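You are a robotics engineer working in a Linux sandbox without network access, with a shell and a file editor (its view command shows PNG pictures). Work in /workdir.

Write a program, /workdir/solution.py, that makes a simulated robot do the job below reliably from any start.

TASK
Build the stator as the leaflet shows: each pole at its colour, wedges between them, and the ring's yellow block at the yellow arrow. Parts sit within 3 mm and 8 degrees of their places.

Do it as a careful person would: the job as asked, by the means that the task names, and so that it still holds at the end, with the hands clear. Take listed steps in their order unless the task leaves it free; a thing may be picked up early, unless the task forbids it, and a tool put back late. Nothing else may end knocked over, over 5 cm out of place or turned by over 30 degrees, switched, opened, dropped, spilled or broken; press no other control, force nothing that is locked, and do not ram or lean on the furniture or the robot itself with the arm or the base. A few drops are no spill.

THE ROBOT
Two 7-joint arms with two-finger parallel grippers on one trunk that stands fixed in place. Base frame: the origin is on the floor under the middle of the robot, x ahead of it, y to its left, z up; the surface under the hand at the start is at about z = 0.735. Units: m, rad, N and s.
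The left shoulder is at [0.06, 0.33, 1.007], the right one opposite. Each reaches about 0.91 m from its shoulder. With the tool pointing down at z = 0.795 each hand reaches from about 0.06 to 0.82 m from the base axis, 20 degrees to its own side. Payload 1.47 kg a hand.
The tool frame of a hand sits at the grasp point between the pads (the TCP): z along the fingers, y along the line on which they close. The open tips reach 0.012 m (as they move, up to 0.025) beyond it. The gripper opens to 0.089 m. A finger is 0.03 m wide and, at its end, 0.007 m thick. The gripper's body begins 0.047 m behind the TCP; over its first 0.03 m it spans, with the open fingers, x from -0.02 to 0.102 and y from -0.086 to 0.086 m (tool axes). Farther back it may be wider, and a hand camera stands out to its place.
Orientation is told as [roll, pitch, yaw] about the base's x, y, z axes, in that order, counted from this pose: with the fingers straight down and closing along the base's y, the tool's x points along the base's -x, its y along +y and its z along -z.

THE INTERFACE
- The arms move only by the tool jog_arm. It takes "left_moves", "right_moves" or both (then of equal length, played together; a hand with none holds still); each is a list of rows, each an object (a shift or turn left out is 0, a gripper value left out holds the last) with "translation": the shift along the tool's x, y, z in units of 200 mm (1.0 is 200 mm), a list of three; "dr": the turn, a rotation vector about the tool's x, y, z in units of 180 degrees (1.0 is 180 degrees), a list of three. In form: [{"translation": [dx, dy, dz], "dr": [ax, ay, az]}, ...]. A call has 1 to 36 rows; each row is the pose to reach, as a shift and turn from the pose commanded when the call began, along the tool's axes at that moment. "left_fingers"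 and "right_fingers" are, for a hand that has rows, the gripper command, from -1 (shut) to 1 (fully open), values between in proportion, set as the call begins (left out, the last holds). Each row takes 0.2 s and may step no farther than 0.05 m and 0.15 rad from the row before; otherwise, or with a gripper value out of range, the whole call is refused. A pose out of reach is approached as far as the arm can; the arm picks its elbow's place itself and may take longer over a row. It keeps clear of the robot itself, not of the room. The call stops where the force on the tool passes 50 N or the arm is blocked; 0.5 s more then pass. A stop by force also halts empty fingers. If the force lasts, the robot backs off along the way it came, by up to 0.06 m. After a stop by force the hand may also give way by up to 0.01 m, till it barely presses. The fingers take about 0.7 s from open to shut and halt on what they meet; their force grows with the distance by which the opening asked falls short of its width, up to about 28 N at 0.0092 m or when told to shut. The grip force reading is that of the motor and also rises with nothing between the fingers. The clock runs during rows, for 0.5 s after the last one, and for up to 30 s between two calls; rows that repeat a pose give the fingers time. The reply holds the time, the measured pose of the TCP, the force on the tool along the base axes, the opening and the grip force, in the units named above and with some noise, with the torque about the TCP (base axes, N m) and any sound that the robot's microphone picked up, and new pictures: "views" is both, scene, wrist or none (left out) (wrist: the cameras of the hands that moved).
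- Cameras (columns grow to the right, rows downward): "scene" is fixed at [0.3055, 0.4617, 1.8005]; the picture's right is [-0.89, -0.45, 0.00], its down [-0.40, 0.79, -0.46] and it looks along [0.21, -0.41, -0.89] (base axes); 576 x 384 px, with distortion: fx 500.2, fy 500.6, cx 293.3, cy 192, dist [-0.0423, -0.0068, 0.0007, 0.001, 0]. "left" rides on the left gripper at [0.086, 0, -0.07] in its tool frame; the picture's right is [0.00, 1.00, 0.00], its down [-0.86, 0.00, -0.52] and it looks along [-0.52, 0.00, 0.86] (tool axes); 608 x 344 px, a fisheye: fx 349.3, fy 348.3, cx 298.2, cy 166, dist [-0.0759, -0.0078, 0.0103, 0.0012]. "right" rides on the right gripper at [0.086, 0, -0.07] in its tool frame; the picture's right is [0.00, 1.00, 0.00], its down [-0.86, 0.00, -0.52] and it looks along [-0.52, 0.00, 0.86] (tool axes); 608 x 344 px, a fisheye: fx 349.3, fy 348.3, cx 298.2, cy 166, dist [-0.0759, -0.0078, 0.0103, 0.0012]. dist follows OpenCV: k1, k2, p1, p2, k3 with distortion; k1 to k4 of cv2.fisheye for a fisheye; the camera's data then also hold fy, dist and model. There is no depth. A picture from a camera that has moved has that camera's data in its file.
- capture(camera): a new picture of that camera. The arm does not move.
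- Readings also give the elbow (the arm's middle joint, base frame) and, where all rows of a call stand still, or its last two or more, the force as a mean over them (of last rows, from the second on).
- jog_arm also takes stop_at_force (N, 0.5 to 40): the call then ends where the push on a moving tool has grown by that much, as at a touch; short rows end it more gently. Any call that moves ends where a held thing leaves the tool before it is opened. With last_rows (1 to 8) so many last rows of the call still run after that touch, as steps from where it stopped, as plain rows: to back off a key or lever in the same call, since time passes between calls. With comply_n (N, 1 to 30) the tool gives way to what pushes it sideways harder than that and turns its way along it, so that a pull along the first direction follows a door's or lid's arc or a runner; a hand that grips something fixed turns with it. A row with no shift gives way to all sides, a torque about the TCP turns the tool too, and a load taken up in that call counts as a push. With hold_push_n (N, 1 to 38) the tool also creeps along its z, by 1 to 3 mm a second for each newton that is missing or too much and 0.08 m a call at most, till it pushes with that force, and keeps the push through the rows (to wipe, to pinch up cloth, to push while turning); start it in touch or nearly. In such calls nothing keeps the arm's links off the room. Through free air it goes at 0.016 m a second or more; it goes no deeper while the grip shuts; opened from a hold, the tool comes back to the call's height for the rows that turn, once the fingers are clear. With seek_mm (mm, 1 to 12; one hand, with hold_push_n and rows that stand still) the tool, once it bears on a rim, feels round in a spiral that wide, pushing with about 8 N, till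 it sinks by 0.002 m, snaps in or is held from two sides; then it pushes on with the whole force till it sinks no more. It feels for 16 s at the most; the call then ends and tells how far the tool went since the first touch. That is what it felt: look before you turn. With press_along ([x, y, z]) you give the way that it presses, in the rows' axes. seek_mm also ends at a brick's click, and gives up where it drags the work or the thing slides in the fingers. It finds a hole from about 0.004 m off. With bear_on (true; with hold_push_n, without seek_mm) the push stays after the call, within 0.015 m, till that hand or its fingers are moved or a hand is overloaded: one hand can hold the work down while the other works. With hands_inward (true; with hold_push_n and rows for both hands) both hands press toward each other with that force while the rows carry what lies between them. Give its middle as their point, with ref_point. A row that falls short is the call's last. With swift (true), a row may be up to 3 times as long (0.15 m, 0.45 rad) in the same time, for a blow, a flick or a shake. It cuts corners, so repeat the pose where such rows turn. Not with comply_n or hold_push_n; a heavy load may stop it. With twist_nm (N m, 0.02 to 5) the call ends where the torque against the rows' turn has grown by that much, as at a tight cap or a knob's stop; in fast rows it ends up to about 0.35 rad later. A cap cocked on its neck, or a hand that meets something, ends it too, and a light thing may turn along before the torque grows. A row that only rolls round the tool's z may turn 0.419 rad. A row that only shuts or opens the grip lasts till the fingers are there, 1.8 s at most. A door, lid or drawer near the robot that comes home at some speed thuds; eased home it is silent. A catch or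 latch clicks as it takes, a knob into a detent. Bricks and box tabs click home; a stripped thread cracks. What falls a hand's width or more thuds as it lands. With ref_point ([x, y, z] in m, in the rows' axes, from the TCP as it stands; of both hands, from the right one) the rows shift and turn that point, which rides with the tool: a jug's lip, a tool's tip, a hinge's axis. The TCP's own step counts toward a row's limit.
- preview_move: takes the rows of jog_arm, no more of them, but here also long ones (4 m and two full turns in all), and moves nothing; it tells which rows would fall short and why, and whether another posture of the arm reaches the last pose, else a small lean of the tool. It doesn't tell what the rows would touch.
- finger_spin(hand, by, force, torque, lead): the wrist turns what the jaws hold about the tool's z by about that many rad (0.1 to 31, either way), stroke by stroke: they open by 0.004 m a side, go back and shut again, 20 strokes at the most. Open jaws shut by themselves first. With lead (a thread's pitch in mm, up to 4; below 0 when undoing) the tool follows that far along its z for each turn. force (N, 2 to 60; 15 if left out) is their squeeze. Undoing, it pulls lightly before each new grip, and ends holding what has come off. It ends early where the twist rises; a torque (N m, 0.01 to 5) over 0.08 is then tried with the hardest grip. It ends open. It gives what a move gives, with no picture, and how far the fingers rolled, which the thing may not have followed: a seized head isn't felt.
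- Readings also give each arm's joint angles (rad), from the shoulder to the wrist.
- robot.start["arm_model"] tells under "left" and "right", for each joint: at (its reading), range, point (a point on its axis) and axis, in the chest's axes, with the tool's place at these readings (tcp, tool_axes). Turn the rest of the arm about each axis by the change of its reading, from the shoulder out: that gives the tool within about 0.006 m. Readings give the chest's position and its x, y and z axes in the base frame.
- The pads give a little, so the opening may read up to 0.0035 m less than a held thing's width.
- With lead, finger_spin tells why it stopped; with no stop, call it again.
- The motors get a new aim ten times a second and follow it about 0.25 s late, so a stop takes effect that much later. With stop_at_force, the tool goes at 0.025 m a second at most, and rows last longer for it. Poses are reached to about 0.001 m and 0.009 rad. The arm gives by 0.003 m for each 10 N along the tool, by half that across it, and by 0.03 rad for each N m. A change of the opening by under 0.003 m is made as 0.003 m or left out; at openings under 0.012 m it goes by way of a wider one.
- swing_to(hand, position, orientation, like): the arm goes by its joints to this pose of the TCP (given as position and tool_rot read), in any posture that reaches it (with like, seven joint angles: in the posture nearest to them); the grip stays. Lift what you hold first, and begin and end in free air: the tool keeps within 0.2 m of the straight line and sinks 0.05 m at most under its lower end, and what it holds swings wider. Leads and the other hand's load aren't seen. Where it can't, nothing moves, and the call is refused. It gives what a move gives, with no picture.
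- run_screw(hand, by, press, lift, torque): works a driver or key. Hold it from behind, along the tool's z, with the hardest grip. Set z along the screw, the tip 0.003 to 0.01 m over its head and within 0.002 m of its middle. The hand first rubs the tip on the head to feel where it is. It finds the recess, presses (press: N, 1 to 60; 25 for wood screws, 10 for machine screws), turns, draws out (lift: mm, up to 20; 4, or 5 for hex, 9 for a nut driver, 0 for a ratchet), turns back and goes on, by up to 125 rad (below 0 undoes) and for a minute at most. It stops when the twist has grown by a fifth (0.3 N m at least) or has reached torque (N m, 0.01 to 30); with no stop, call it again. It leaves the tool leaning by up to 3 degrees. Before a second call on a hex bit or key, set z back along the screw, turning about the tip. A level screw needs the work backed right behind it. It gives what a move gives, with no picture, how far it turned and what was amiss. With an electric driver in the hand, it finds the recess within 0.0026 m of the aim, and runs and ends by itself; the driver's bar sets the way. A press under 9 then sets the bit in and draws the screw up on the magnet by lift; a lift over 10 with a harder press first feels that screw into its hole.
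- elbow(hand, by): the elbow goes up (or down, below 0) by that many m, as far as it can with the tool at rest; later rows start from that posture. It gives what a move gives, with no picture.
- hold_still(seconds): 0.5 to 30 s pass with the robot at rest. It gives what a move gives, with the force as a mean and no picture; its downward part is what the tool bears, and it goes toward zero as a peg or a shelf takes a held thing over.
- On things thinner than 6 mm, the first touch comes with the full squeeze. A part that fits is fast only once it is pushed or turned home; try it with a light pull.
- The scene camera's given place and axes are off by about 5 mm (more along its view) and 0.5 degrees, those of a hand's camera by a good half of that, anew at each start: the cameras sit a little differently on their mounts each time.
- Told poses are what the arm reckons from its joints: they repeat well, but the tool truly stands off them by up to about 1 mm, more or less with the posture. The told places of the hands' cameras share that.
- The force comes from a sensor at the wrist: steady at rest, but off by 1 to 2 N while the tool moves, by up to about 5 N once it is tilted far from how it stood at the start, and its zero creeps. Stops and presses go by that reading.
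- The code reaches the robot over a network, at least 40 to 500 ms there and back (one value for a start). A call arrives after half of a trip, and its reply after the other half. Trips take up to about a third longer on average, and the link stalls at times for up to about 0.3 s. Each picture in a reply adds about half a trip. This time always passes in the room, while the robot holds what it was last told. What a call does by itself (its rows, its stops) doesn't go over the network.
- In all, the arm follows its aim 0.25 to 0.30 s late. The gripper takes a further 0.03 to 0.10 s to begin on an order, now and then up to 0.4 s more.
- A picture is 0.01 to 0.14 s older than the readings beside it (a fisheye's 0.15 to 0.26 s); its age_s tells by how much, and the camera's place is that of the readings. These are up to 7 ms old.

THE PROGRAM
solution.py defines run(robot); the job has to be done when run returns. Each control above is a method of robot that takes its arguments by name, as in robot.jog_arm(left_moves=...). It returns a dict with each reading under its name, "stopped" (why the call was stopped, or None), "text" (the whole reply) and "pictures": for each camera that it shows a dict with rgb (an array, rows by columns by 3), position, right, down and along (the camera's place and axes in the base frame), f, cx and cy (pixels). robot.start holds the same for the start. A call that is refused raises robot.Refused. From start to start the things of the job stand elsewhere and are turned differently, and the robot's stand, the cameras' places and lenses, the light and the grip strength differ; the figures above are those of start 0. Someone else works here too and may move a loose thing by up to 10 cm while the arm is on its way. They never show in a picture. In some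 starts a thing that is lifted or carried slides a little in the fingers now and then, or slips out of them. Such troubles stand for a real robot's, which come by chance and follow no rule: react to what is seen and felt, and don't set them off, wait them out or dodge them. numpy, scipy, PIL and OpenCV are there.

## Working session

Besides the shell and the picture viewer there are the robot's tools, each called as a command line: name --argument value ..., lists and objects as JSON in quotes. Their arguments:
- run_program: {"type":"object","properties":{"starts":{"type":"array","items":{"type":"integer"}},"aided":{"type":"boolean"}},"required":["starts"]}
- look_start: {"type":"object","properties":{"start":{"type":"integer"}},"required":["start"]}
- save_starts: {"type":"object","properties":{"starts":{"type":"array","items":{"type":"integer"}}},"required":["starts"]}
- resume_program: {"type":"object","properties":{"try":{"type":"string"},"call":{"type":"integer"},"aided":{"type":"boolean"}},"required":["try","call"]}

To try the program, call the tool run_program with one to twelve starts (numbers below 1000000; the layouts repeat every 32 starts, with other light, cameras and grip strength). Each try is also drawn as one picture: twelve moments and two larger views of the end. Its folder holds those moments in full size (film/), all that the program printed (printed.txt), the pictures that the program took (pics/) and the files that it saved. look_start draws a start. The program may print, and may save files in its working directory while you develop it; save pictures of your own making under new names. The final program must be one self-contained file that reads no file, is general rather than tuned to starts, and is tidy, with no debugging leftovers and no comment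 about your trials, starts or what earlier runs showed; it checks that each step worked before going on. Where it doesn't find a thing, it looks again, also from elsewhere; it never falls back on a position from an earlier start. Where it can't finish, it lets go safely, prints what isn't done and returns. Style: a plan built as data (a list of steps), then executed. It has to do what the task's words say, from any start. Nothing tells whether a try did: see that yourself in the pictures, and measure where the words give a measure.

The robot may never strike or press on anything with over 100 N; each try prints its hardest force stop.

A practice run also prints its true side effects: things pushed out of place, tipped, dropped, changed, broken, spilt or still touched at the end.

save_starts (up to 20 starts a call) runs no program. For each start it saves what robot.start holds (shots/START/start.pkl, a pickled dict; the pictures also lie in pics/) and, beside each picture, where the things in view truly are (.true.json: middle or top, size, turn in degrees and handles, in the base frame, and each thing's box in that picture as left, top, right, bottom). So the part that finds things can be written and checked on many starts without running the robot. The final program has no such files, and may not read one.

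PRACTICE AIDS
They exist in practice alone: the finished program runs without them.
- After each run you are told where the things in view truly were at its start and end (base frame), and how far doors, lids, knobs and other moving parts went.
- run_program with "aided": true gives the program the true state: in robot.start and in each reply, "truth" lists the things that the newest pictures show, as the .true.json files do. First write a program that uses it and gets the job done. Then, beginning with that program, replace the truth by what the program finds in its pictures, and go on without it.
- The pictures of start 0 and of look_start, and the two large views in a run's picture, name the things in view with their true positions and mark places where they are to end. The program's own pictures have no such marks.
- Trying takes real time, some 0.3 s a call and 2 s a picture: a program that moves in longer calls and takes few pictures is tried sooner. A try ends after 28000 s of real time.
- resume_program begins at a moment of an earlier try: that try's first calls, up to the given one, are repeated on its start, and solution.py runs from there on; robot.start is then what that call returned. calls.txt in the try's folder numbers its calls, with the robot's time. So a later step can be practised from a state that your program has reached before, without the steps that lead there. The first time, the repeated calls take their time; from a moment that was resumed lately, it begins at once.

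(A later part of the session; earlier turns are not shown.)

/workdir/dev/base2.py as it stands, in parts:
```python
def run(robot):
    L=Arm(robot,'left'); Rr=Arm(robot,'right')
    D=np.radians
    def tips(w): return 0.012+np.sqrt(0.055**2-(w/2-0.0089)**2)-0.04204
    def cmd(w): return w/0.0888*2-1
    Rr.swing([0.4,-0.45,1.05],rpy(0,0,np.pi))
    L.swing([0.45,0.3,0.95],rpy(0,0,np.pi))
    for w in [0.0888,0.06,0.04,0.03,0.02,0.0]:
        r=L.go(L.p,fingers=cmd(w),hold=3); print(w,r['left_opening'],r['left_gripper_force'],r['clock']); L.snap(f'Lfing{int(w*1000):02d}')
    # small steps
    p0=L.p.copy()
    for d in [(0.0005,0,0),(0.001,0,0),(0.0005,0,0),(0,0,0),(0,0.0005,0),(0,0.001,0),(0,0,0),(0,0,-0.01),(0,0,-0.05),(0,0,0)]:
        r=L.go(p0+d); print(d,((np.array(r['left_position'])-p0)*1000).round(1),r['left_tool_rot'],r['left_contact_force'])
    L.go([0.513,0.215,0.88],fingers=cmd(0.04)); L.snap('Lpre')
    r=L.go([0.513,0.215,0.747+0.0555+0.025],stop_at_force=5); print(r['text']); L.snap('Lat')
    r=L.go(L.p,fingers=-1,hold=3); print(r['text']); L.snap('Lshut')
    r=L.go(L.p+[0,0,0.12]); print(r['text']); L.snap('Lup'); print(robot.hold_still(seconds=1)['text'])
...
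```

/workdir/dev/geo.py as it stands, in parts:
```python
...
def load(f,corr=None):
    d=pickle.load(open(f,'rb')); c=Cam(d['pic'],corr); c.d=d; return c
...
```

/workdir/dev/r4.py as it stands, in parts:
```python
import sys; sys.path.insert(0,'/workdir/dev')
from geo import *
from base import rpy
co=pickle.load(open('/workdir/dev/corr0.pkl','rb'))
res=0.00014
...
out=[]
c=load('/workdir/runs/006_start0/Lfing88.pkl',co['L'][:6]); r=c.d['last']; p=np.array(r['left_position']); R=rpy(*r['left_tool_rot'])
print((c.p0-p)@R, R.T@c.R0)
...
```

View /workdir/view/a.png

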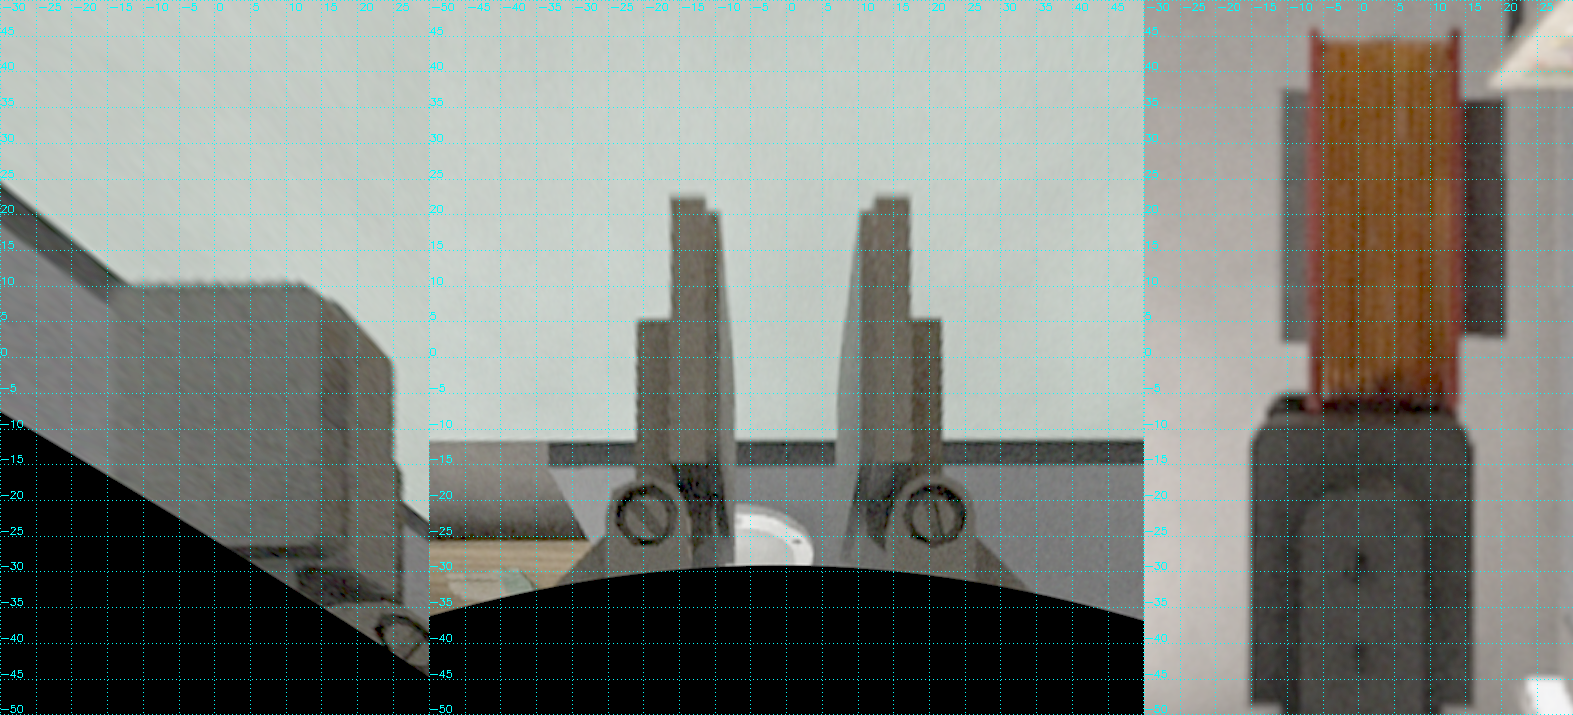

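```bash
cd /workdir; mkdir -p src; cat > src/10_geometry.py <<'E'
# ---------------------------------------------------------------- geometry

def frame(position=(0.0, 0.0, 0.0), turn=(0.0, 0.0, 0.0)):
    """The 4 x 4 pose with this position and rotation vector."""
    pose = np.eye(4)
    pose[:3, :3] = cv2.Rodrigues(np.array(turn, float))[0]
    pose[:3, 3] = position
    return pose


def yawed(angle, position=(0.0, 0.0, 0.0)):
    return frame(position, (0.0, 0.0, angle))


def shifted(pose, shift):
    return frame(shift) @ pose


def raised(pose, height):
    return shifted(pose, (0.0, 0.0, height))


def place(pose, points):
    return np.asarray(points) @ pose[:3, :3].T + pose[:3, 3]


def turn_of(pose):
    return Rotation.from_matrix(pose[:3, :3]).as_rotvec()


def yaw_of(pose):
    return np.arctan2(pose[1, 0], pose[0, 0])


def tilt_of(pose):
    return np.arccos(np.clip(pose[2, 2], -1.0, 1.0))


def wrap(angle):
    return (angle + np.pi) % (2 * np.pi) - np.pi


def unit(vectors):
    return vectors / (norm(vectors, axis=-1, keepdims=True) + 1e-12)


def ticks(first, last, step):
    """Evenly spaced values from first to last, no more than step apart."""
    return np.linspace(first, last, int(np.ceil(abs(last - first) / step - 1e-9)) + 1)


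def least_squares(residuals, start, sigma, scale, rounds=3):
    """Robust Gauss-Newton fit of parameters whose prior is zero with the spread sigma."""
    x = np.array(start, float)
    for _ in range(rounds):
        error = residuals(x)
        slope = np.array([(residuals(x + step) - error) / 1e-5 for step in 1e-5 * np.eye(len(x))]).T
        weighted = slope.T / (1.0 + (error / scale) ** 2) ** 2 / (2.0 * scale) ** 2
        x -= np.linalg.solve(weighted @ slope + np.diag(sigma ** -2.0), weighted @ error + x / sigma ** 2)
    return x


class Solid:
    """A convex piece of a thing, given by its corners in mm."""

    def __init__(self, corners, stuff, outlined=True):
        self.corners = np.array(corners, float) * MM
        self.stuff = stuff
        self.outlined = outlined
        self.hull = ConvexHull(self.corners)
        self.planes = np.unique(self.hull.equations.round(6), axis=0)

    def edges(self):
        """Each edge as its two ends and the normals of its two faces."""
        hull = self.hull
        for i, others in enumerate(hull.neighbors):
            for j in others[others > i]:
                normals = hull.equations[[i, j], :3]
                if normals[0] @ normals[1] < 0.9995:
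                    yield *self.corners[np.intersect1d(hull.simplices[i], hull.simplices[j])], *normals

    def skin(self, spacing):
        """Points spread evenly over the faces."""
        triangles = self.corners[self.hull.simplices]
        area = np.cumsum(norm(np.cross(triangles[:, 1] - triangles[:, 0], triangles[:, 2] - triangles[:, 0]), axis=1))
        index = np.arange(max(4, int(area[-1] / 2 / spacing ** 2))) + 0.5
        chosen = triangles[np.searchsorted(area, index / len(index) * area[-1])]
        u, v = np.sqrt(index * 0.754878 % 1.0), index * 0.569840 % 1.0
        return np.einsum("nk,nkd->nd", np.c_[1 - u, u * (1 - v), u * v], chosen)


class Shape:
    """Convex solids and drawn lines (in mm), sampled for comparison with pictures."""

    def __init__(self, solids, lines=(), spacing=1.5 * MM, grain=2.5 * MM):
        self.solids = solids
        self.corners = np.vstack([solid.corners for solid in solids])
        self.middle = (self.corners.min(0) + self.corners.max(0)) / 2
        self.radius = norm(self.corners - self.middle, axis=1).max()
        most = max(len(solid.planes) for solid in solids)
        self.planes = np.array([np.resize(solid.planes, (most, 4)) for solid in solids])

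        edges = [edge for solid in solids if solid.outlined for edge in solid.edges()]
        for line in lines:
            edges += [(a * MM, b * MM, UP, -UP) for a, b in zip(line[:-1], line[1:])]
        rows = []
        for a, b, first, second in edges:
            count = max(1, round(norm(b - a) / spacing))
            rows += [(a + (b - a) * (k + 0.5) / count, unit(b - a), first, second) for k in range(count)]
        self.edge, self.edge_way, first, second = np.array(rows).reshape(-1, 4, 3).transpose(1, 0, 2)
        self.edge_faces = np.array([first, second])
        self.edge_sharp = np.sum(first * second, axis=1) < 0.75

        skins = [solid.skin(grain) for solid in solids]
        stuff = np.concatenate([[solid.stuff] * len(skin) for solid, skin in zip(solids, skins)])
        outside = self.distance(np.vstack(skins)) > -0.05 * MM
        self.skin, self.skin_stuff = np.vstack(skins)[outside], stuff[outside]

    def distance(self, points):
        """Signed distance of points from the shape (too small off its corners)."""
        return (self.planes[..., :3] @ points.T + self.planes[..., 3:]).max(1).min(0)

    def hides(self, points, eye, margin):
        """Which points the shape, grown by margin, hides from the eye."""
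        at_eye = (self.planes[..., :3] @ eye + self.planes[..., 3] - margin)[..., None]
        at_point = self.planes[..., :3] @ points.T + self.planes[..., 3:] - margin
        crossing = at_eye / (at_eye - at_point + 1e-15)
        enters = np.where(at_eye > 0, np.where(at_point < 0, crossing, 2.0), 0.0).max(1)
        leaves = np.where((at_eye <= 0) & (at_point > 0), crossing, 1.0).min(1)
        return (enters < leaves).any(0)

    def edges_shown(self, eye):
        """Indices of the edge samples that show from the eye: outlines and sharp creases."""
        facing = np.sum(self.edge_faces * (eye - self.edge), axis=2) > 0
        index = np.flatnonzero((facing[0] != facing[1]) | (facing[0] & self.edge_sharp))
        return index[~self.hides(self.edge[index], eye, -0.05 * MM)]


def box(xs, half_width, zs):
    return [(x, y, z) for x in xs for y in (-half_width, half_width) for z in zs]


def mirrored(outline, zs):
    """The corners of an upright prism whose (x, y) outline is mirrored in y."""
    return [(x, side * y, z) for x, y in outline for side in (-1, 1) for z in zs]


def circle(radius, z, count, middle=(0.0, 0.0)):
    angle = np.linspace(0.0, 2 * np.pi, count + 1)
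    return np.c_[middle[0] + radius * np.cos(angle), middle[1] + radius * np.sin(angle), np.full(count + 1, z)]


def spun(points, degrees):
    return place(yawed(np.radians(degrees)), np.array(points, float))


def tube(inner, outer, zs, count, stuff):
    """A tube as sectors, with flat inner faces at the distance inner from the axis."""
    half = np.pi / count
    outline = [(inner, inner * np.tan(half)), (outer * np.cos(half), outer * np.sin(half)), (outer, 0.0)]
    return [Solid(spun(mirrored(outline, zs), 360 * k / count), stuff, False) for k in range(count)]
E
cat > src/30_view.py <<'E'
# ---------------------------------------------------------------- seeing

class View:
    """A hand camera's picture, with the correction of that camera's mount."""

    def __init__(self, picture, mount=np.eye(4)):
        left, _, right = np.linalg.svd(np.array([picture["right"], picture["down"], picture["along"]], float).T)
        self.told = frame(picture["position"])
        self.told[:3, :3] = left @ right
        self.pose = self.told @ mount
        self.focus = np.array([picture["f"], picture["fy"]])
        self.centre = np.array([picture["cx"], picture["cy"]])
        self.lens = np.r_[np.asarray(picture["dist"])[::-1], 1.0]
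        self.rgb = np.asarray(picture["rgb"], np.float32)
        self.smooth = cv2.GaussianBlur(self.rgb, (0, 0), 0.5)
        self.blockers = []

    @property
    def eye(self):
        return self.pose[:3, 3]

    def project(self, points, pose=None):
        pose = self.pose if pose is None else pose
        local = (points - pose[:3, 3]) @ pose[:3, :3]
        angle = np.arctan2(norm(local[..., :2], axis=-1), local[..., 2])[..., None]
        return unit(local[..., :2]) * angle * np.polyval(self.lens, angle ** 2) * self.focus + self.centre

    def on_level(self, pixels, z):
        """Where the rays of the pixels meet the level z."""
        offset = (np.asarray(pixels, float) - self.centre) / self.focus
        angle = bent = norm(offset, axis=-1, keepdims=True)
        for _ in range(8):
            angle = bent / np.polyval(self.lens, angle ** 2)
        rays = np.concatenate([unit(offset) * np.sin(angle), np.cos(angle)], axis=-1) @ self.pose[:3, :3].T
        return self.eye + rays * (z - self.eye[2]) / np.minimum(rays[..., 2:], -1e-3)

    def open_to(self, points, blockers=()):
        """Which points lie in the picture and behind none of the (shape, pose) blockers."""
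        pixels = self.project(points)
        free = np.all((pixels > 4) & (pixels < np.array(self.rgb.shape[1::-1]) - 5), axis=1)
        rays = unit(points - self.eye)
        for shape, pose in [*self.blockers, *blockers]:
            middle = place(pose, shape.middle) - self.eye
            near = np.flatnonzero(free & (norm(np.cross(rays, middle), axis=1) < shape.radius + 2 * MM))
            if len(near):
                back = inv(pose)
                free[near] = ~shape.hides(place(back, points[near]), place(back, self.eye), 0.5 * MM)
        return free

    def match(self, shape, pose, reach, blockers=()):
        """Search across a shape's edges for edges in the picture, up to reach pixels away.

        Gives the edge points for which one was found, its pixel and its normal, and how many were tried.
        """
        index = shape.edges_shown(place(inv(pose), self.eye))
        index = index[self.open_to(place(pose, shape.edge[index]), blockers)]
        pixels = self.project(place(pose, shape.edge[index]))
        along = self.project(place(pose, shape.edge[index] + shape.edge_way[index] * MM)) - pixels
        long_enough = norm(along, axis=1) > 0.2
        index, pixels, along = index[long_enough], pixels[long_enough], unit(along[long_enough])
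        across = along[:, ::-1] * (1, -1)
        if not len(index):
            return shape.edge[index], pixels, across, 0
        steps = np.arange(-reach - 1.0, reach + 1.1, 0.5)
        lines = pixels[:, None] + steps[:, None] * across[:, None]
        profile = sum(sample(self.smooth, lines + k * along[:, None], cv2.INTER_CUBIC) for k in (-1.2, 0, 1.2)) / 3
        slope = norm(profile[:, 2:] - profile[:, :-2], axis=2)
        before, here, after = slope[:, :-2], slope[:, 1:-1], slope[:, 2:]
        contrast = here / (profile[:, 2:-2].mean(2) + 40.0)
        peaks = (here > before) & (here >= after) & (contrast > 0.045)
        merit = peaks * np.sqrt(contrast) * np.exp(-(steps[2:-2] / reach) ** 2)
        best = np.arange(len(index)), merit.argmax(1)
        bend = np.minimum(before[best] - 2 * here[best] + after[best], -1e-6)
        offset = steps[2:-2][best[1]] + 0.25 * (before[best] - after[best]) / bend
        found = peaks[best]
        return shape.edge[index[found]], (pixels + offset[:, None] * across)[found], across[found], len(index)

    def misfit(self, matches, pose, camera=None):
        points, pixels, across, _ = matches
        return np.sum((self.project(place(pose, points), camera) - pixels) * across, axis=1)

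    def support(self, shape, pose, blockers=()):
        """The share of a shape's visible edges that the picture bears out, and their number."""
        matches = self.match(shape, pose, 1.5, blockers)
        return np.sum(np.exp(-(self.misfit(matches, pose) / 0.8) ** 2)) / max(matches[3], 30), matches[3]

    def fit(self, shape, pose, sigma, blockers=(), pivot=None, reaches=(5.0, 3.0, 2.0, 1.5)):
        """Refine a pose by the edges; sigma is how far it may shift and turn in the frame pivot."""
        pivot = frame(pose[:3, 3]) if pivot is None else pivot
        local = inv(pivot) @ pose
        x = np.zeros(6)

        def moved(change):
            return pivot @ frame(change[:3], change[3:]) @ local

        for reach in reaches:
            matches = self.match(shape, moved(x), reach, blockers)
            if len(matches[0]) < 12:
                break
            x = least_squares(lambda change: self.misfit(matches, moved(change)), x, sigma, 0.6 * reach)
        return moved(x)


def sample(image, pixels, method=cv2.INTER_LINEAR):
    """The image at a two-dimensional array of pixel places."""
    return cv2.remap(image, pixels.astype(np.float32), None, method)
E
cat > dev/lib0.py <<'E'
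import numpy as np, cv2, pickle, glob
from numpy.linalg import inv, norm
from scipy.spatial import ConvexHull
from scipy.spatial.transform import Rotation
MM=0.001; UP=np.array([0,0,1.])
exec(open('/workdir/src/10_geometry.py').read()); exec(open('/workdir/src/30_view.py').read())
DIM=dict(
 pole=dict(s0=-16.5,s1=-13.5,sy=16.3,z0=8.5,z1=44.5,f1=-12,fy=15,fz=53,g0=7.2,g1=8.7,gy=15.3,d1=16,dy0=4.3,dy1=7.2,b0=-12,b1=2,by=9,bz=64.5,px=-5,pr=1.7,pz=75,dz0=8.5,dz1=44.5),
 wedge=dict(a=8,wn=5.5,ww=13.75,zt=59.5,h=65.5,ta0=7,ta1=7,tn=4.6,tw=11.5,zb=6,ba0=7,ba1=7,bn=4.6,bw=11.5),
 ring=dict(ro=54,ri=32,t=4.5,hr=43,e0=3.3,e1=5,ez=0.3,b0=-50,b1=-34,by=14,bz=17),
 yoke=dict(ro=76,ap=57.5,sr=65,s0=5.2,s1=8.3,h=56,t0=67,t1=74.5,ty=9,tz=0.3,a0=60.5,a1=74.5,ay=9,pl=86,ph=8),
 finger=dict(x=15.5,px=14.5,pt=2,pz=1.5,t=7,r=5,bz=19,bt=12,bx=10,p0=0.0))
def pole(d):
    g=type('G',(),d)
    coil=[(x,s*y,z) for x in (g.f1,g.g0) for s in (-1,1) for y,z in ((9,1.5),(13,5.5),(13,47.5),(9,51.5))]
    return [Solid(box((g.s0,g.s1),g.sy,(g.z0,g.z1)),0),Solid(box((g.s1,g.f1),g.fy,(0,g.fz)),1),Solid(coil,2,False),Solid(box((g.g0,g.g1),g.gy,(0,g.fz)),1),
      Solid(mirrored([(g.g1,g.dy0),(g.d1,g.dy1)],(g.dz0,g.dz1)),0),Solid(box((g.b0,g.b1),g.by,(50,g.bz)),1),
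      Solid(np.vstack([circle(g.pr,z,10,(g.px,0))[:-1] for z in (60,g.pz)]),3)],[]
def wedge(d):
    g=type('G',(),d)
    return [Solid(mirrored([(-g.a,g.wn),(g.a,g.ww)],(g.zb,g.zt))+mirrored([(-g.ta0,g.tn),(g.ta1,g.tw)],(g.h,))+mirrored([(-g.ba0,g.bn),(g.ba1,g.bw)],(0,)),4)],[]
def ring(d):
    g=type('G',(),d)
    L=[circle(r,z,96) for r in (g.ri,g.ro) for z in (0,g.t)]
    L+=[spun(circle(r,g.t+g.ez,14,(g.hr,0)),a) for r in (g.e0,g.e1) for a in range(30,360,60)]
    return tube(g.ri+.05,g.ro,(0,g.t),18,5)+[Solid(box((g.b0,g.b1),g.by,(g.t,g.bz)),6)],L
def yoke(d):
    g=type('G',(),d); k=g.ap*np.tan(np.pi/12); h=g.h
    L=[circle(g.ro,h,120)]
    for a in range(30,360,60):
        L.append(spun([(g.ap,-k,h),(g.ap,-g.s0,h),(g.sr,-g.s1,h),(g.sr,g.s1,h),(g.ap,g.s0,h),(g.ap,k,h)],a))
        L.append(spun([(g.ap,-k,h),(g.ap,k,h)],a+30))
        z=h+g.tz
        L.append(spun([(g.t0,-g.ty,z),(g.t1,-g.ty,z),(g.t1,g.ty,z),(g.t0,g.ty,z),(g.t0,-g.ty,z)],a))
    L.append(np.array([(-g.a0,0,z),(-g.a1,g.ay,z),(-g.a1,-g.ay,z),(-g.a0,0,z)]))
    return tube(g.ap,g.ro,(g.ph,h),12,5)+[Solid(box((-g.pl,g.pl),g.pl,(0,g.ph)),5)],L
def finger(d):
    g=type('G',(),d)
    def slab(x,ys,z,r,back=-38):
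        o=[(x,back),(x,z-r),(x-0.293*r,z-0.293*r),(x-r,z)]
        return [(s*a,y,b) for a,b in o for s in (-1,1) for y in ys]
    return [Solid(slab(g.px,(g.p0,g.pt),-g.pz,g.r-1),5),Solid(slab(g.x,(g.pt,g.t),0,g.r),5),Solid(slab(g.bx,(g.t,g.bt),-g.bz,g.r),5)],[]
B=dict(pole=pole,wedge=wedge,ring=ring,yoke=yoke,finger=finger)
def tips(w): return 0.012+np.sqrt(0.055**2-(w/2-0.0089)**2)-np.sqrt(0.055**2-0.0355**2)
def overlay(v,items,sc=3,gm=0.7):
    im=cv2.resize((255*(v.rgb/255)**gm).astype(np.uint8),None,fx=sc,fy=sc,interpolation=cv2.INTER_CUBIC)
    for k,(sh,T) in enumerate(items):
        i=sh.edges_shown(place(inv(T),v.eye)); P=place(T,sh.edge[i]); P=P[v.open_to(P,items[:k]+items[k+1:])]
        for u in v.project(P): cv2.circle(im,tuple(np.round(((u+.5)*sc-.5)*16).astype(int)),14,(0,255,255),-1,cv2.LINE_AA,4)
    return im[:,:,::-1]
E
cat > dev/ba.py <<'E'
import sys; sys.path.insert(0,'/workdir/dev')
from lib0 import *
import copy, scipy.sparse as sp
D=np.radians
co=pickle.load(open('/workdir/dev/corr0.pkl','rb'))
files=sorted(glob.glob('/workdir/runs/005_start0/[LR]*.pkl'))+sorted(glob.glob('/workdir/runs/006_start0/Lfing*.pkl'))+['/workdir/runs/006_start0/Lpre.pkl','/workdir/runs/006_start0/Lat.pkl']
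CAM=np.eye(4); a=np.arctan2(0.5165,0.8563); CAM[:3,:3]=np.array([[0,1,0],[-np.cos(a),0,-np.sin(a)],[-np.sin(a),0,np.cos(a)]]).T; CAM[:3,3]=[0.0858,0,-0.0696]
views=[]; rel={'L':[],'R':[]}
for f in files:
    d=pickle.load(open(f,'rb')); v=View(d['pic']); v.side=f.split('/')[-1][0]; v.name=f.split('/')[-1]; s='left' if v.side=='L' else 'right'
    v.w=d['last'][s+'_opening']; T=frame(d['last'][s+'_position']); T[:3,:3]=Rotation.from_euler('xyz',d['last'][s+'_tool_rot']).as_matrix()@np.diag([-1,1,-1.])
    X=inv(T)@v.told; rel[v.side].append(np.r_[X[:3,3],turn_of(inv(CAM)@X)]); views.append(v)
for s in rel: print(s,np.mean(rel[s],0).round(5),np.std(rel[s],0).round(5))
objs=[('yoke',0.602,0.05,0.747,0)]+[('pole',x,y,0.747,y_+90) for x,y,y_ in [(0.518,0.215,-90),(0.607,0.292,0),(0.515,0.29,90),(0.698,0.215,-90),(0.698,0.307,-157),(0.622,0.22,143)]]
objs+=[('wedge',x,y,0.747,0) for x in (0.487,0.552) for y in (-0.1,-0.162,-0.224)]+[('ring',0.672,-0.165,0.757,0)]
T0=[yawed(D(o[4]),o[1:4]) for o in objs]
dim=copy.deepcopy(DIM); dk=[(k,n) for k in dim for n in dim[k]]
nv,no=len(views),len(objs); oV=12+2; oO=oV+6*nv; oD=oO+6*no; N=oD+len(dk)
x=np.zeros(N); x[:6]=co['L'][:6]; x[6:12]=co['R'][:6]
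sig=np.r_[([.005]*3+[.006]*3)*2,[float(sys.argv[1])]*2,([.0006]*3+[.0015]*3)*nv,np.concatenate([[.0007,.0007,1e-5,1e-5,1e-5,.005] if o[0]!='ring' else [.001,.001,.0004,1e-4,1e-4,.005] for o in objs]),[0.5]*len(dk)]
for k in [('wedge','a'),]: pass
fr=lambda z: frame(z[:3],z[3:6])
def dims(x):
    d=copy.deepcopy(DIM)
    for j,(k,n) in enumerate(dk): d[k][n]+=x[oD+j]
    return d
def repoint(solids,lines,ref):
    P=[]
    for (kind,i,a,b,t) in ref:
        src=solids[i].corners if kind==0 else lines[i]*MM
        P.append(src[a]+(src[b]-src[a])*t)
    return np.array(P)
def make(k,d):
    solids,lines=B[k](d); sh=Shape(solids,lines,grain=0.01); ref=[]
    def add(kind,i,a,b,src):
        c=max(1,round(norm(src[b]-src[a])/0.0015)); ref.extend((kind,i,a,b,(j+.5)/c) for j in range(c))
    for i,s in enumerate(solids):
        if s.outlined:
            for e in s.edges(): add(0,i,np.argmin(norm(s.corners-e[0],axis=1)),np.argmin(norm(s.corners-e[1],axis=1)),s.corners)
    for i,l in enumerate(lines):
        for a in range(len(l)-1): add(1,i,a,a+1,l*MM)
    assert np.allclose(repoint(solids,lines,ref),sh.edge)
    sh.dP={}
    for n in d:
        e=dict(d); e[n]+=0.01; sh.dP[n]=(repoint(*B[k](e),ref)-sh.edge)/0.01
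    sh.look={tuple(p):i for i,p in enumerate(sh.edge)}
    return sh
def fingers(v):
    tool=v.told@fr(x[oV+6*views.index(v):])@inv(CAM)
    return [tool@yawed(a)@frame((0,v.w/2,tips(v.w))) for a in (0,np.pi)]
for v in views: v.f0=v.focus.copy()
for it,reach in enumerate([4,3,2,2,1.5,1.5,1.5,1.5]):
    dim=dims(x); SH={k:make(k,dim[k]) for k in B}
    H=np.diag(sig**-2.); g=x/sig**2; allr={k:[] for k in B}
    for iv,v in enumerate(views):
        m=0 if v.side=='L' else 6; fi=12+m//6
        cam=lambda z: v.told@fr(z[oV+6*iv:])@fr(z[m:])
        v.pose=cam(x); v.focus=v.f0*(1+x[fi])
        items=[(SH[o[0]],T@fr(x[oO+6*j:])) for j,(o,T) in enumerate(zip(objs,T0))]+[(SH['finger'],T) for T in fingers(v)]
        v.items=items
        for j,(sh,T) in enumerate(items):
            if norm(T[:3,3]-v.eye)>0.3: continue
            kind=objs[j][0] if j<no else 'finger'
            M=v.match(sh,T,reach,items[:j]+items[j+1:])
            if kind=='finger': keep=M[0][:,2]>-0.03; M=(M[0][keep],M[1][keep],M[2][keep],M[3])
            if len(M[0])<20: continue
            r=v.misfit(M,T); allr[kind].append(r); cols=[];J=[]
            for c in list(range(m,m+6))+(list(range(oV+6*iv,oV+6*iv+6))+list(range(oO+6*j,oO+6*j+6)) if j<no else []):
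                z=x.copy(); z[c]+=1e-6; J.append((v.misfit(M,T0[j]@fr(z[oO+6*j:]) if j<no else T,cam(z))-r)/1e-6); cols.append(c)
            J.append(np.sum((v.project(place(T,M[0]))-v.centre)*M[2],1)); cols.append(fi)
            idx=[sh.look[tuple(p)] for p in M[0]]
            for n in dim[kind]:
                J.append((v.misfit((M[0]+sh.dP[n][idx]*0.01,)+M[1:],T)-r)/0.01); cols.append(oD+dk.index((kind,n)))
            J=np.array(J).T; s=0.6*reach; W=J.T/(1+(r/s)**2)**2/1.0**2*(0.15 if kind=='finger' else 1)
            H[np.ix_(cols,cols)]+=W@J; g[cols]+=W@r
    if it<2:
        for c in range(oD,N): H[c,c]+=1e5
    x-=np.linalg.solve(H,g)
    print(it,{k:round(float(np.median(np.abs(np.concatenate(r)))),3) for k,r in allr.items()},x[:14].round(4),flush=True)
sd=np.sqrt(np.diag(inv(H)))
dim=dims(x)
for k in dim: print(k,' '.join(f'{n}={dim[k][n]:.2f}({sd[oD+dk.index((k,n))]:.2f})' for n in dim[k]))
print('views',np.std(x[oV:oO].reshape(-1,6),0).round(5)); print((x[oO:oD].reshape(-1,6)*1000).round(1)[:,[0,1,2,5]].tolist())
pickle.dump((dim,x),open('/workdir/dev/ba.pkl','wb'))
N={v.name:v for v in views}
cv2.imwrite('/workdir/view/a.png',np.vstack([overlay(N[n+'.pkl'],N[n+'.pkl'].items) for n in ('Lpole5','Rwedge2')]))
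E
time python3 dev/ba.py 0.01
```

```text
L [ 0.08584  0.0003  -0.06959 -0.00031  0.00015  0.00012] [0.00068 0.00063 0.00022 0.00101 0.00119 0.00157]
R [ 0.0862  -0.0001  -0.06919 -0.00073  0.00061 -0.00011] [0.00061 0.00069 0.00019 0.00109 0.00128 0.00156]
0 {'pole': 1.073, 'wedge': 1.398, 'ring': 1.206, 'yoke': 1.059, 'finger': 0.713} [-0.0022 -0.0025 -0.0022  0.0011  0.0005 -0.0024 -0.0004 -0.0026  0.0091
  0.0033  0.0007 -0.0024 -0.0039 -0.0043]
1 {'pole': 0.778, 'wedge': 0.596, 'ring': 0.935, 'yoke': 0.481, 'finger': 0.472} [-0.0022 -0.0024 -0.0021  0.0014  0.0003 -0.0022 -0.0004 -0.0023  0.009
  0.0037  0.0008 -0.0026 -0.0052 -0.0062]
2 {'pole': 0.62, 'wedge': 0.392, 'ring': 0.705, 'yoke': 0.331, 'finger': 0.402} [-0.0022 -0.0027 -0.0023  0.0008  0.0005 -0.0022 -0.0004 -0.0025  0.0087
  0.0032  0.0008 -0.0026 -0.002  -0.0034]
3 {'pole': 0.543, 'wedge': 0.27, 'ring': 0.627, 'yoke': 0.216, 'finger': 0.237} [-0.0022 -0.0029 -0.0025  0.0002  0.0005 -0.0018 -0.0004 -0.0025  0.0084
  0.003   0.0007 -0.0027 -0.0007 -0.0017]
4 {'pole': 0.453, 'wedge': 0.237, 'ring': 0.482, 'yoke': 0.193, 'finger': 0.18} [-0.0022 -0.0031 -0.0025 -0.0002  0.0003 -0.0017 -0.0004 -0.0026  0.0083
  0.0028  0.0007 -0.0027 -0.0003 -0.0007]
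5 {'pole': 0.408, 'wedge': 0.219, 'ring': 0.38, 'yoke': 0.192, 'finger': 0.161} [-0.0022 -0.0031 -0.0025 -0.0005  0.0002 -0.0015 -0.0004 -0.0026  0.0082
  0.0027  0.0007 -0.0027 -0.0004 -0.0002]
6 {'pole': 0.379, 'wedge': 0.212, 'ring': 0.312, 'yoke': 0.191, 'finger': 0.159} [-0.0022 -0.0032 -0.0025 -0.0008  0.0001 -0.0014 -0.0004 -0.0026  0.0081
  0.0027  0.0007 -0.0028 -0.0005  0.    ]
7 {'pole': 0.349, 'wedge': 0.211, 'ring': 0.274, 'yoke': 0.192, 'finger': 0.158} [-0.0022 -0.0032 -0.0025 -0.0009  0.     -0.0013 -0.0004 -0.0026  0.0081
  0.0027  0.0008 -0.0028 -0.0006  0.0001]
pole s0=-16.72(0.15) s1=-12.81(0.14) sy=15.96(0.02) z0=8.55(0.08) z1=44.13(0.06) f1=-12.37(0.15) fy=15.39(0.02) fz=52.78(0.05) g0=7.12(0.15) g1=8.81(0.14) gy=15.40(0.02) d1=16.03(0.15) dy0=4.71(0.05) dy1=7.86(0.02) b0=-11.67(0.15) b1=2.02(0.15) by=8.82(0.02) bz=64.76(0.06) px=-4.85(0.15) pr=1.84(0.02) pz=74.98(0.08) dz0=8.41(0.11) dz1=43.94(0.06)
wedge a=7.79(0.01) wn=5.59(0.02) ww=13.91(0.01) zt=59.49(0.12) h=64.77(0.06) ta0=6.17(0.03) ta1=6.81(0.02) tn=4.69(0.03) tw=11.91(0.04) zb=4.98(0.14) ba0=6.22(0.07) ba1=7.12(0.05) bn=5.01(0.08) bw=11.89(0.08)
ring ro=54.73(0.04) ri=32.91(0.03) t=4.52(0.06) hr=43.92(0.03) e0=3.26(0.03) e1=5.62(0.02) ez=0.35(0.04) b0=-52.39(0.06) b1=-35.22(0.04) by=13.72(0.03) bz=19.19(0.08)
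yoke ro=76.60(0.03) ap=57.99(0.03) sr=65.23(0.03) s0=5.12(0.04) s1=8.39(0.04) h=56.12(0.05) t0=67.40(0.03) t1=74.53(0.04) ty=9.08(0.02) tz=0.24(0.03) a0=60.71(0.11) a1=74.60(0.05) ay=9.27(0.08) pl=85.60(0.04) ph=9.68(0.06)
finger x=15.80(0.06) px=14.57(0.04) pt=2.01(0.04) pz=1.04(0.09) t=6.88(0.05) r=3.40(0.14) bz=18.75(0.29) bt=12.10(0.19) bx=10.13(0.26) p0=0.00(0.04)
views [0.00043 0.00033 0.00031 0.00096 0.00084 0.00083]
[[-0.2, 0.5, 0.0, 2.5], [0.2, 0.4, -0.0, 1.9], [0.4, 0.7, 0.0, -0.3], [0.5, -0.5, 0.0, 2.2], [0.0, 0.7, -0.0, 1.5], [-0.1, 0.2, 0.0, -3.0], [0.3, -0.7, -0.0, -10.0], [0.3, 0.3, -0.0, 3.5], [0.4, 0.4, -0.0, 0.2], [0.5, 0.6, -0.0, 1.3], [0.2, 0.5, -0.0, 4.5], [0.3, 0.5, 0.0, -0.0], [0.4, 0.7, -0.0, 1.4], [0.2, 0.9, -0.4, 1.9]]
real	0m16.675s
user	0m26.513s
sys	0m0.595s
```

View /workdir/view/a.png

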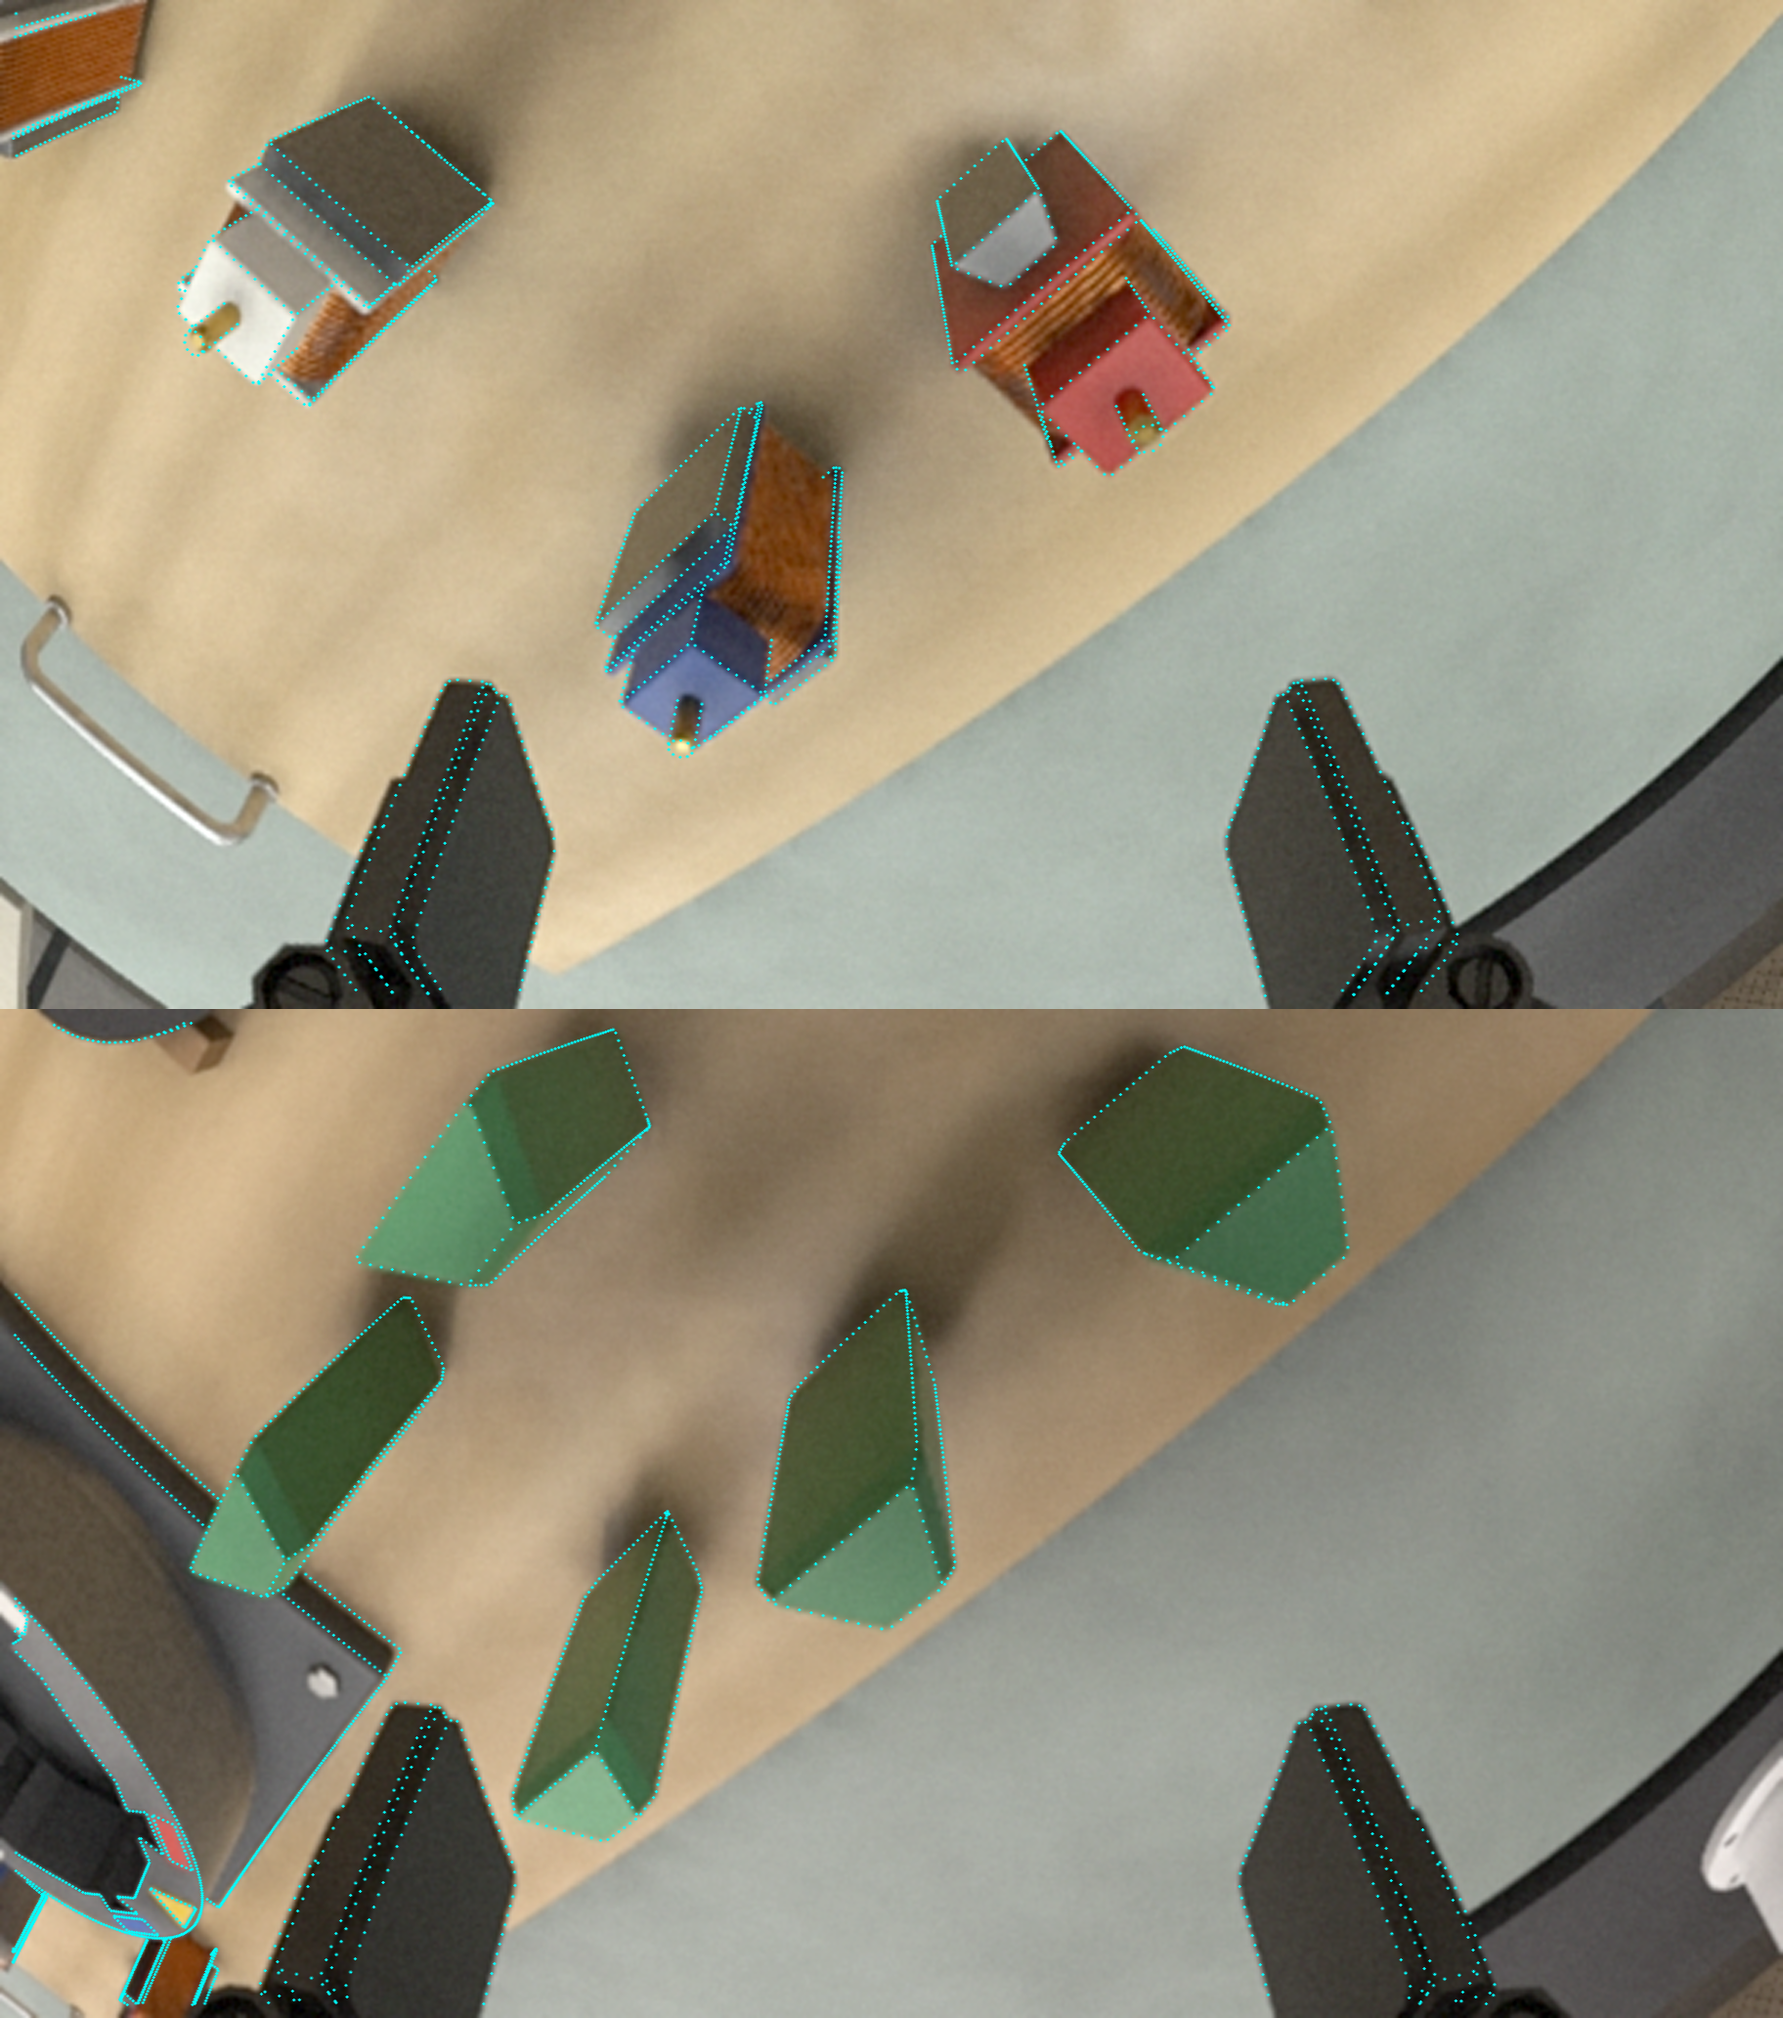

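```bash
cd /workdir; python3 - <<'E'
import pickle,re
dim,x=pickle.load(open('/workdir/dev/ba.pkl','rb'))
dim['pole'].update(s1=-13.2,f1=-11.7)
s=open('/workdir/dev/lib0.py').read()
s=s.replace("def pole(d):","DIM="+repr({k:{n:round(float(v),2) for n,v in d.items()} for k,d in dim.items()})+"\ndef pole(d):")
open('/workdir/dev/lib0.py','w').write(s)
s=open('/workdir/dev/ba.py').read()
s=s.replace("[4,3,2,2,1.5,1.5,1.5,1.5]","[4,3,2,2]+[1.5]*16").replace("x[:6]=co['L'][:6]; x[6:12]=co['R'][:6]","x[:12]=%r"%[float(v) for v in x[:12].round(5)]).replace("('Lpole5','Rwedge2')","('Lat','Rring1')").replace("N[n+'.pkl'].items)","N[n+'.pkl'].items)[60:900,350:1450]").replace("if it<2","if it<3").replace("np.vstack([overlay","np.hstack([overlay")
open('/workdir/dev/ba.py','w').write(s)
E
python3 dev/ba.py 0.00001 | tail -10
```

```text
  0.0026  0.0008 -0.0028 -0.      0.    ]
19 {'pole': 0.287, 'wedge': 0.208, 'ring': 0.26, 'yoke': 0.194, 'finger': 0.163} [-0.0022 -0.0033 -0.0026 -0.0014  0.0001 -0.0013 -0.0004 -0.0027  0.0081
  0.0026  0.0008 -0.0028 -0.      0.    ]
pole s0=-16.82(0.14) s1=-12.84(0.14) sy=15.95(0.02) z0=8.60(0.08) z1=44.01(0.06) f1=-10.88(0.15) fy=15.34(0.02) fz=52.78(0.05) g0=7.04(0.14) g1=8.75(0.14) gy=15.39(0.02) d1=15.97(0.15) dy0=4.74(0.05) dy1=7.87(0.02) b0=-11.65(0.15) b1=1.92(0.15) by=8.80(0.02) bz=64.81(0.05) px=-4.87(0.15) pr=1.91(0.02) pz=75.17(0.08) dz0=8.47(0.11) dz1=43.96(0.06)
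wedge a=7.80(0.01) wn=5.60(0.02) ww=13.93(0.01) zt=59.39(0.12) h=64.67(0.06) ta0=6.15(0.03) ta1=6.82(0.02) tn=4.69(0.03) tw=11.94(0.04) zb=4.65(0.16) ba0=6.29(0.08) ba1=7.20(0.05) bn=5.10(0.09) bw=12.04(0.09)
ring ro=54.86(0.03) ri=32.97(0.03) t=4.45(0.06) hr=44.01(0.03) e0=3.27(0.03) e1=5.64(0.02) ez=0.36(0.04) b0=-52.66(0.05) b1=-35.32(0.04) by=13.69(0.03) bz=19.25(0.07)
yoke ro=76.60(0.03) ap=57.98(0.03) sr=65.22(0.03) s0=5.12(0.04) s1=8.39(0.04) h=56.12(0.05) t0=67.39(0.03) t1=74.52(0.04) ty=9.08(0.02) tz=0.24(0.03) a0=60.73(0.11) a1=74.59(0.05) ay=9.28(0.08) pl=85.53(0.04) ph=9.84(0.06)
finger x=15.80(0.06) px=14.57(0.04) pt=2.07(0.04) pz=0.98(0.09) t=6.93(0.05) r=3.15(0.14) bz=17.78(0.29) bt=11.94(0.17) bx=10.46(0.24) p0=0.04(0.04)
views [0.00042 0.00036 0.0003  0.00083 0.0008  0.00067]
[[-0.2, 0.6, 0.0, 2.7], [0.2, 0.4, -0.0, 2.5], [0.5, 0.9, 0.0, -1.1], [0.7, -0.5, 0.0, 3.8], [-0.0, 0.7, -0.0, 3.1], [-0.2, -0.2, 0.0, -1.7], [0.4, -0.8, 0.0, -8.3], [0.3, 0.3, -0.0, 3.4], [0.4, 0.4, -0.0, 0.1], [0.5, 0.5, -0.0, 0.7], [0.2, 0.5, -0.0, 4.8], [0.3, 0.5, -0.0, 1.0], [0.4, 0.5, -0.0, 1.0], [0.4, 0.8, -0.6, 1.8]]
```

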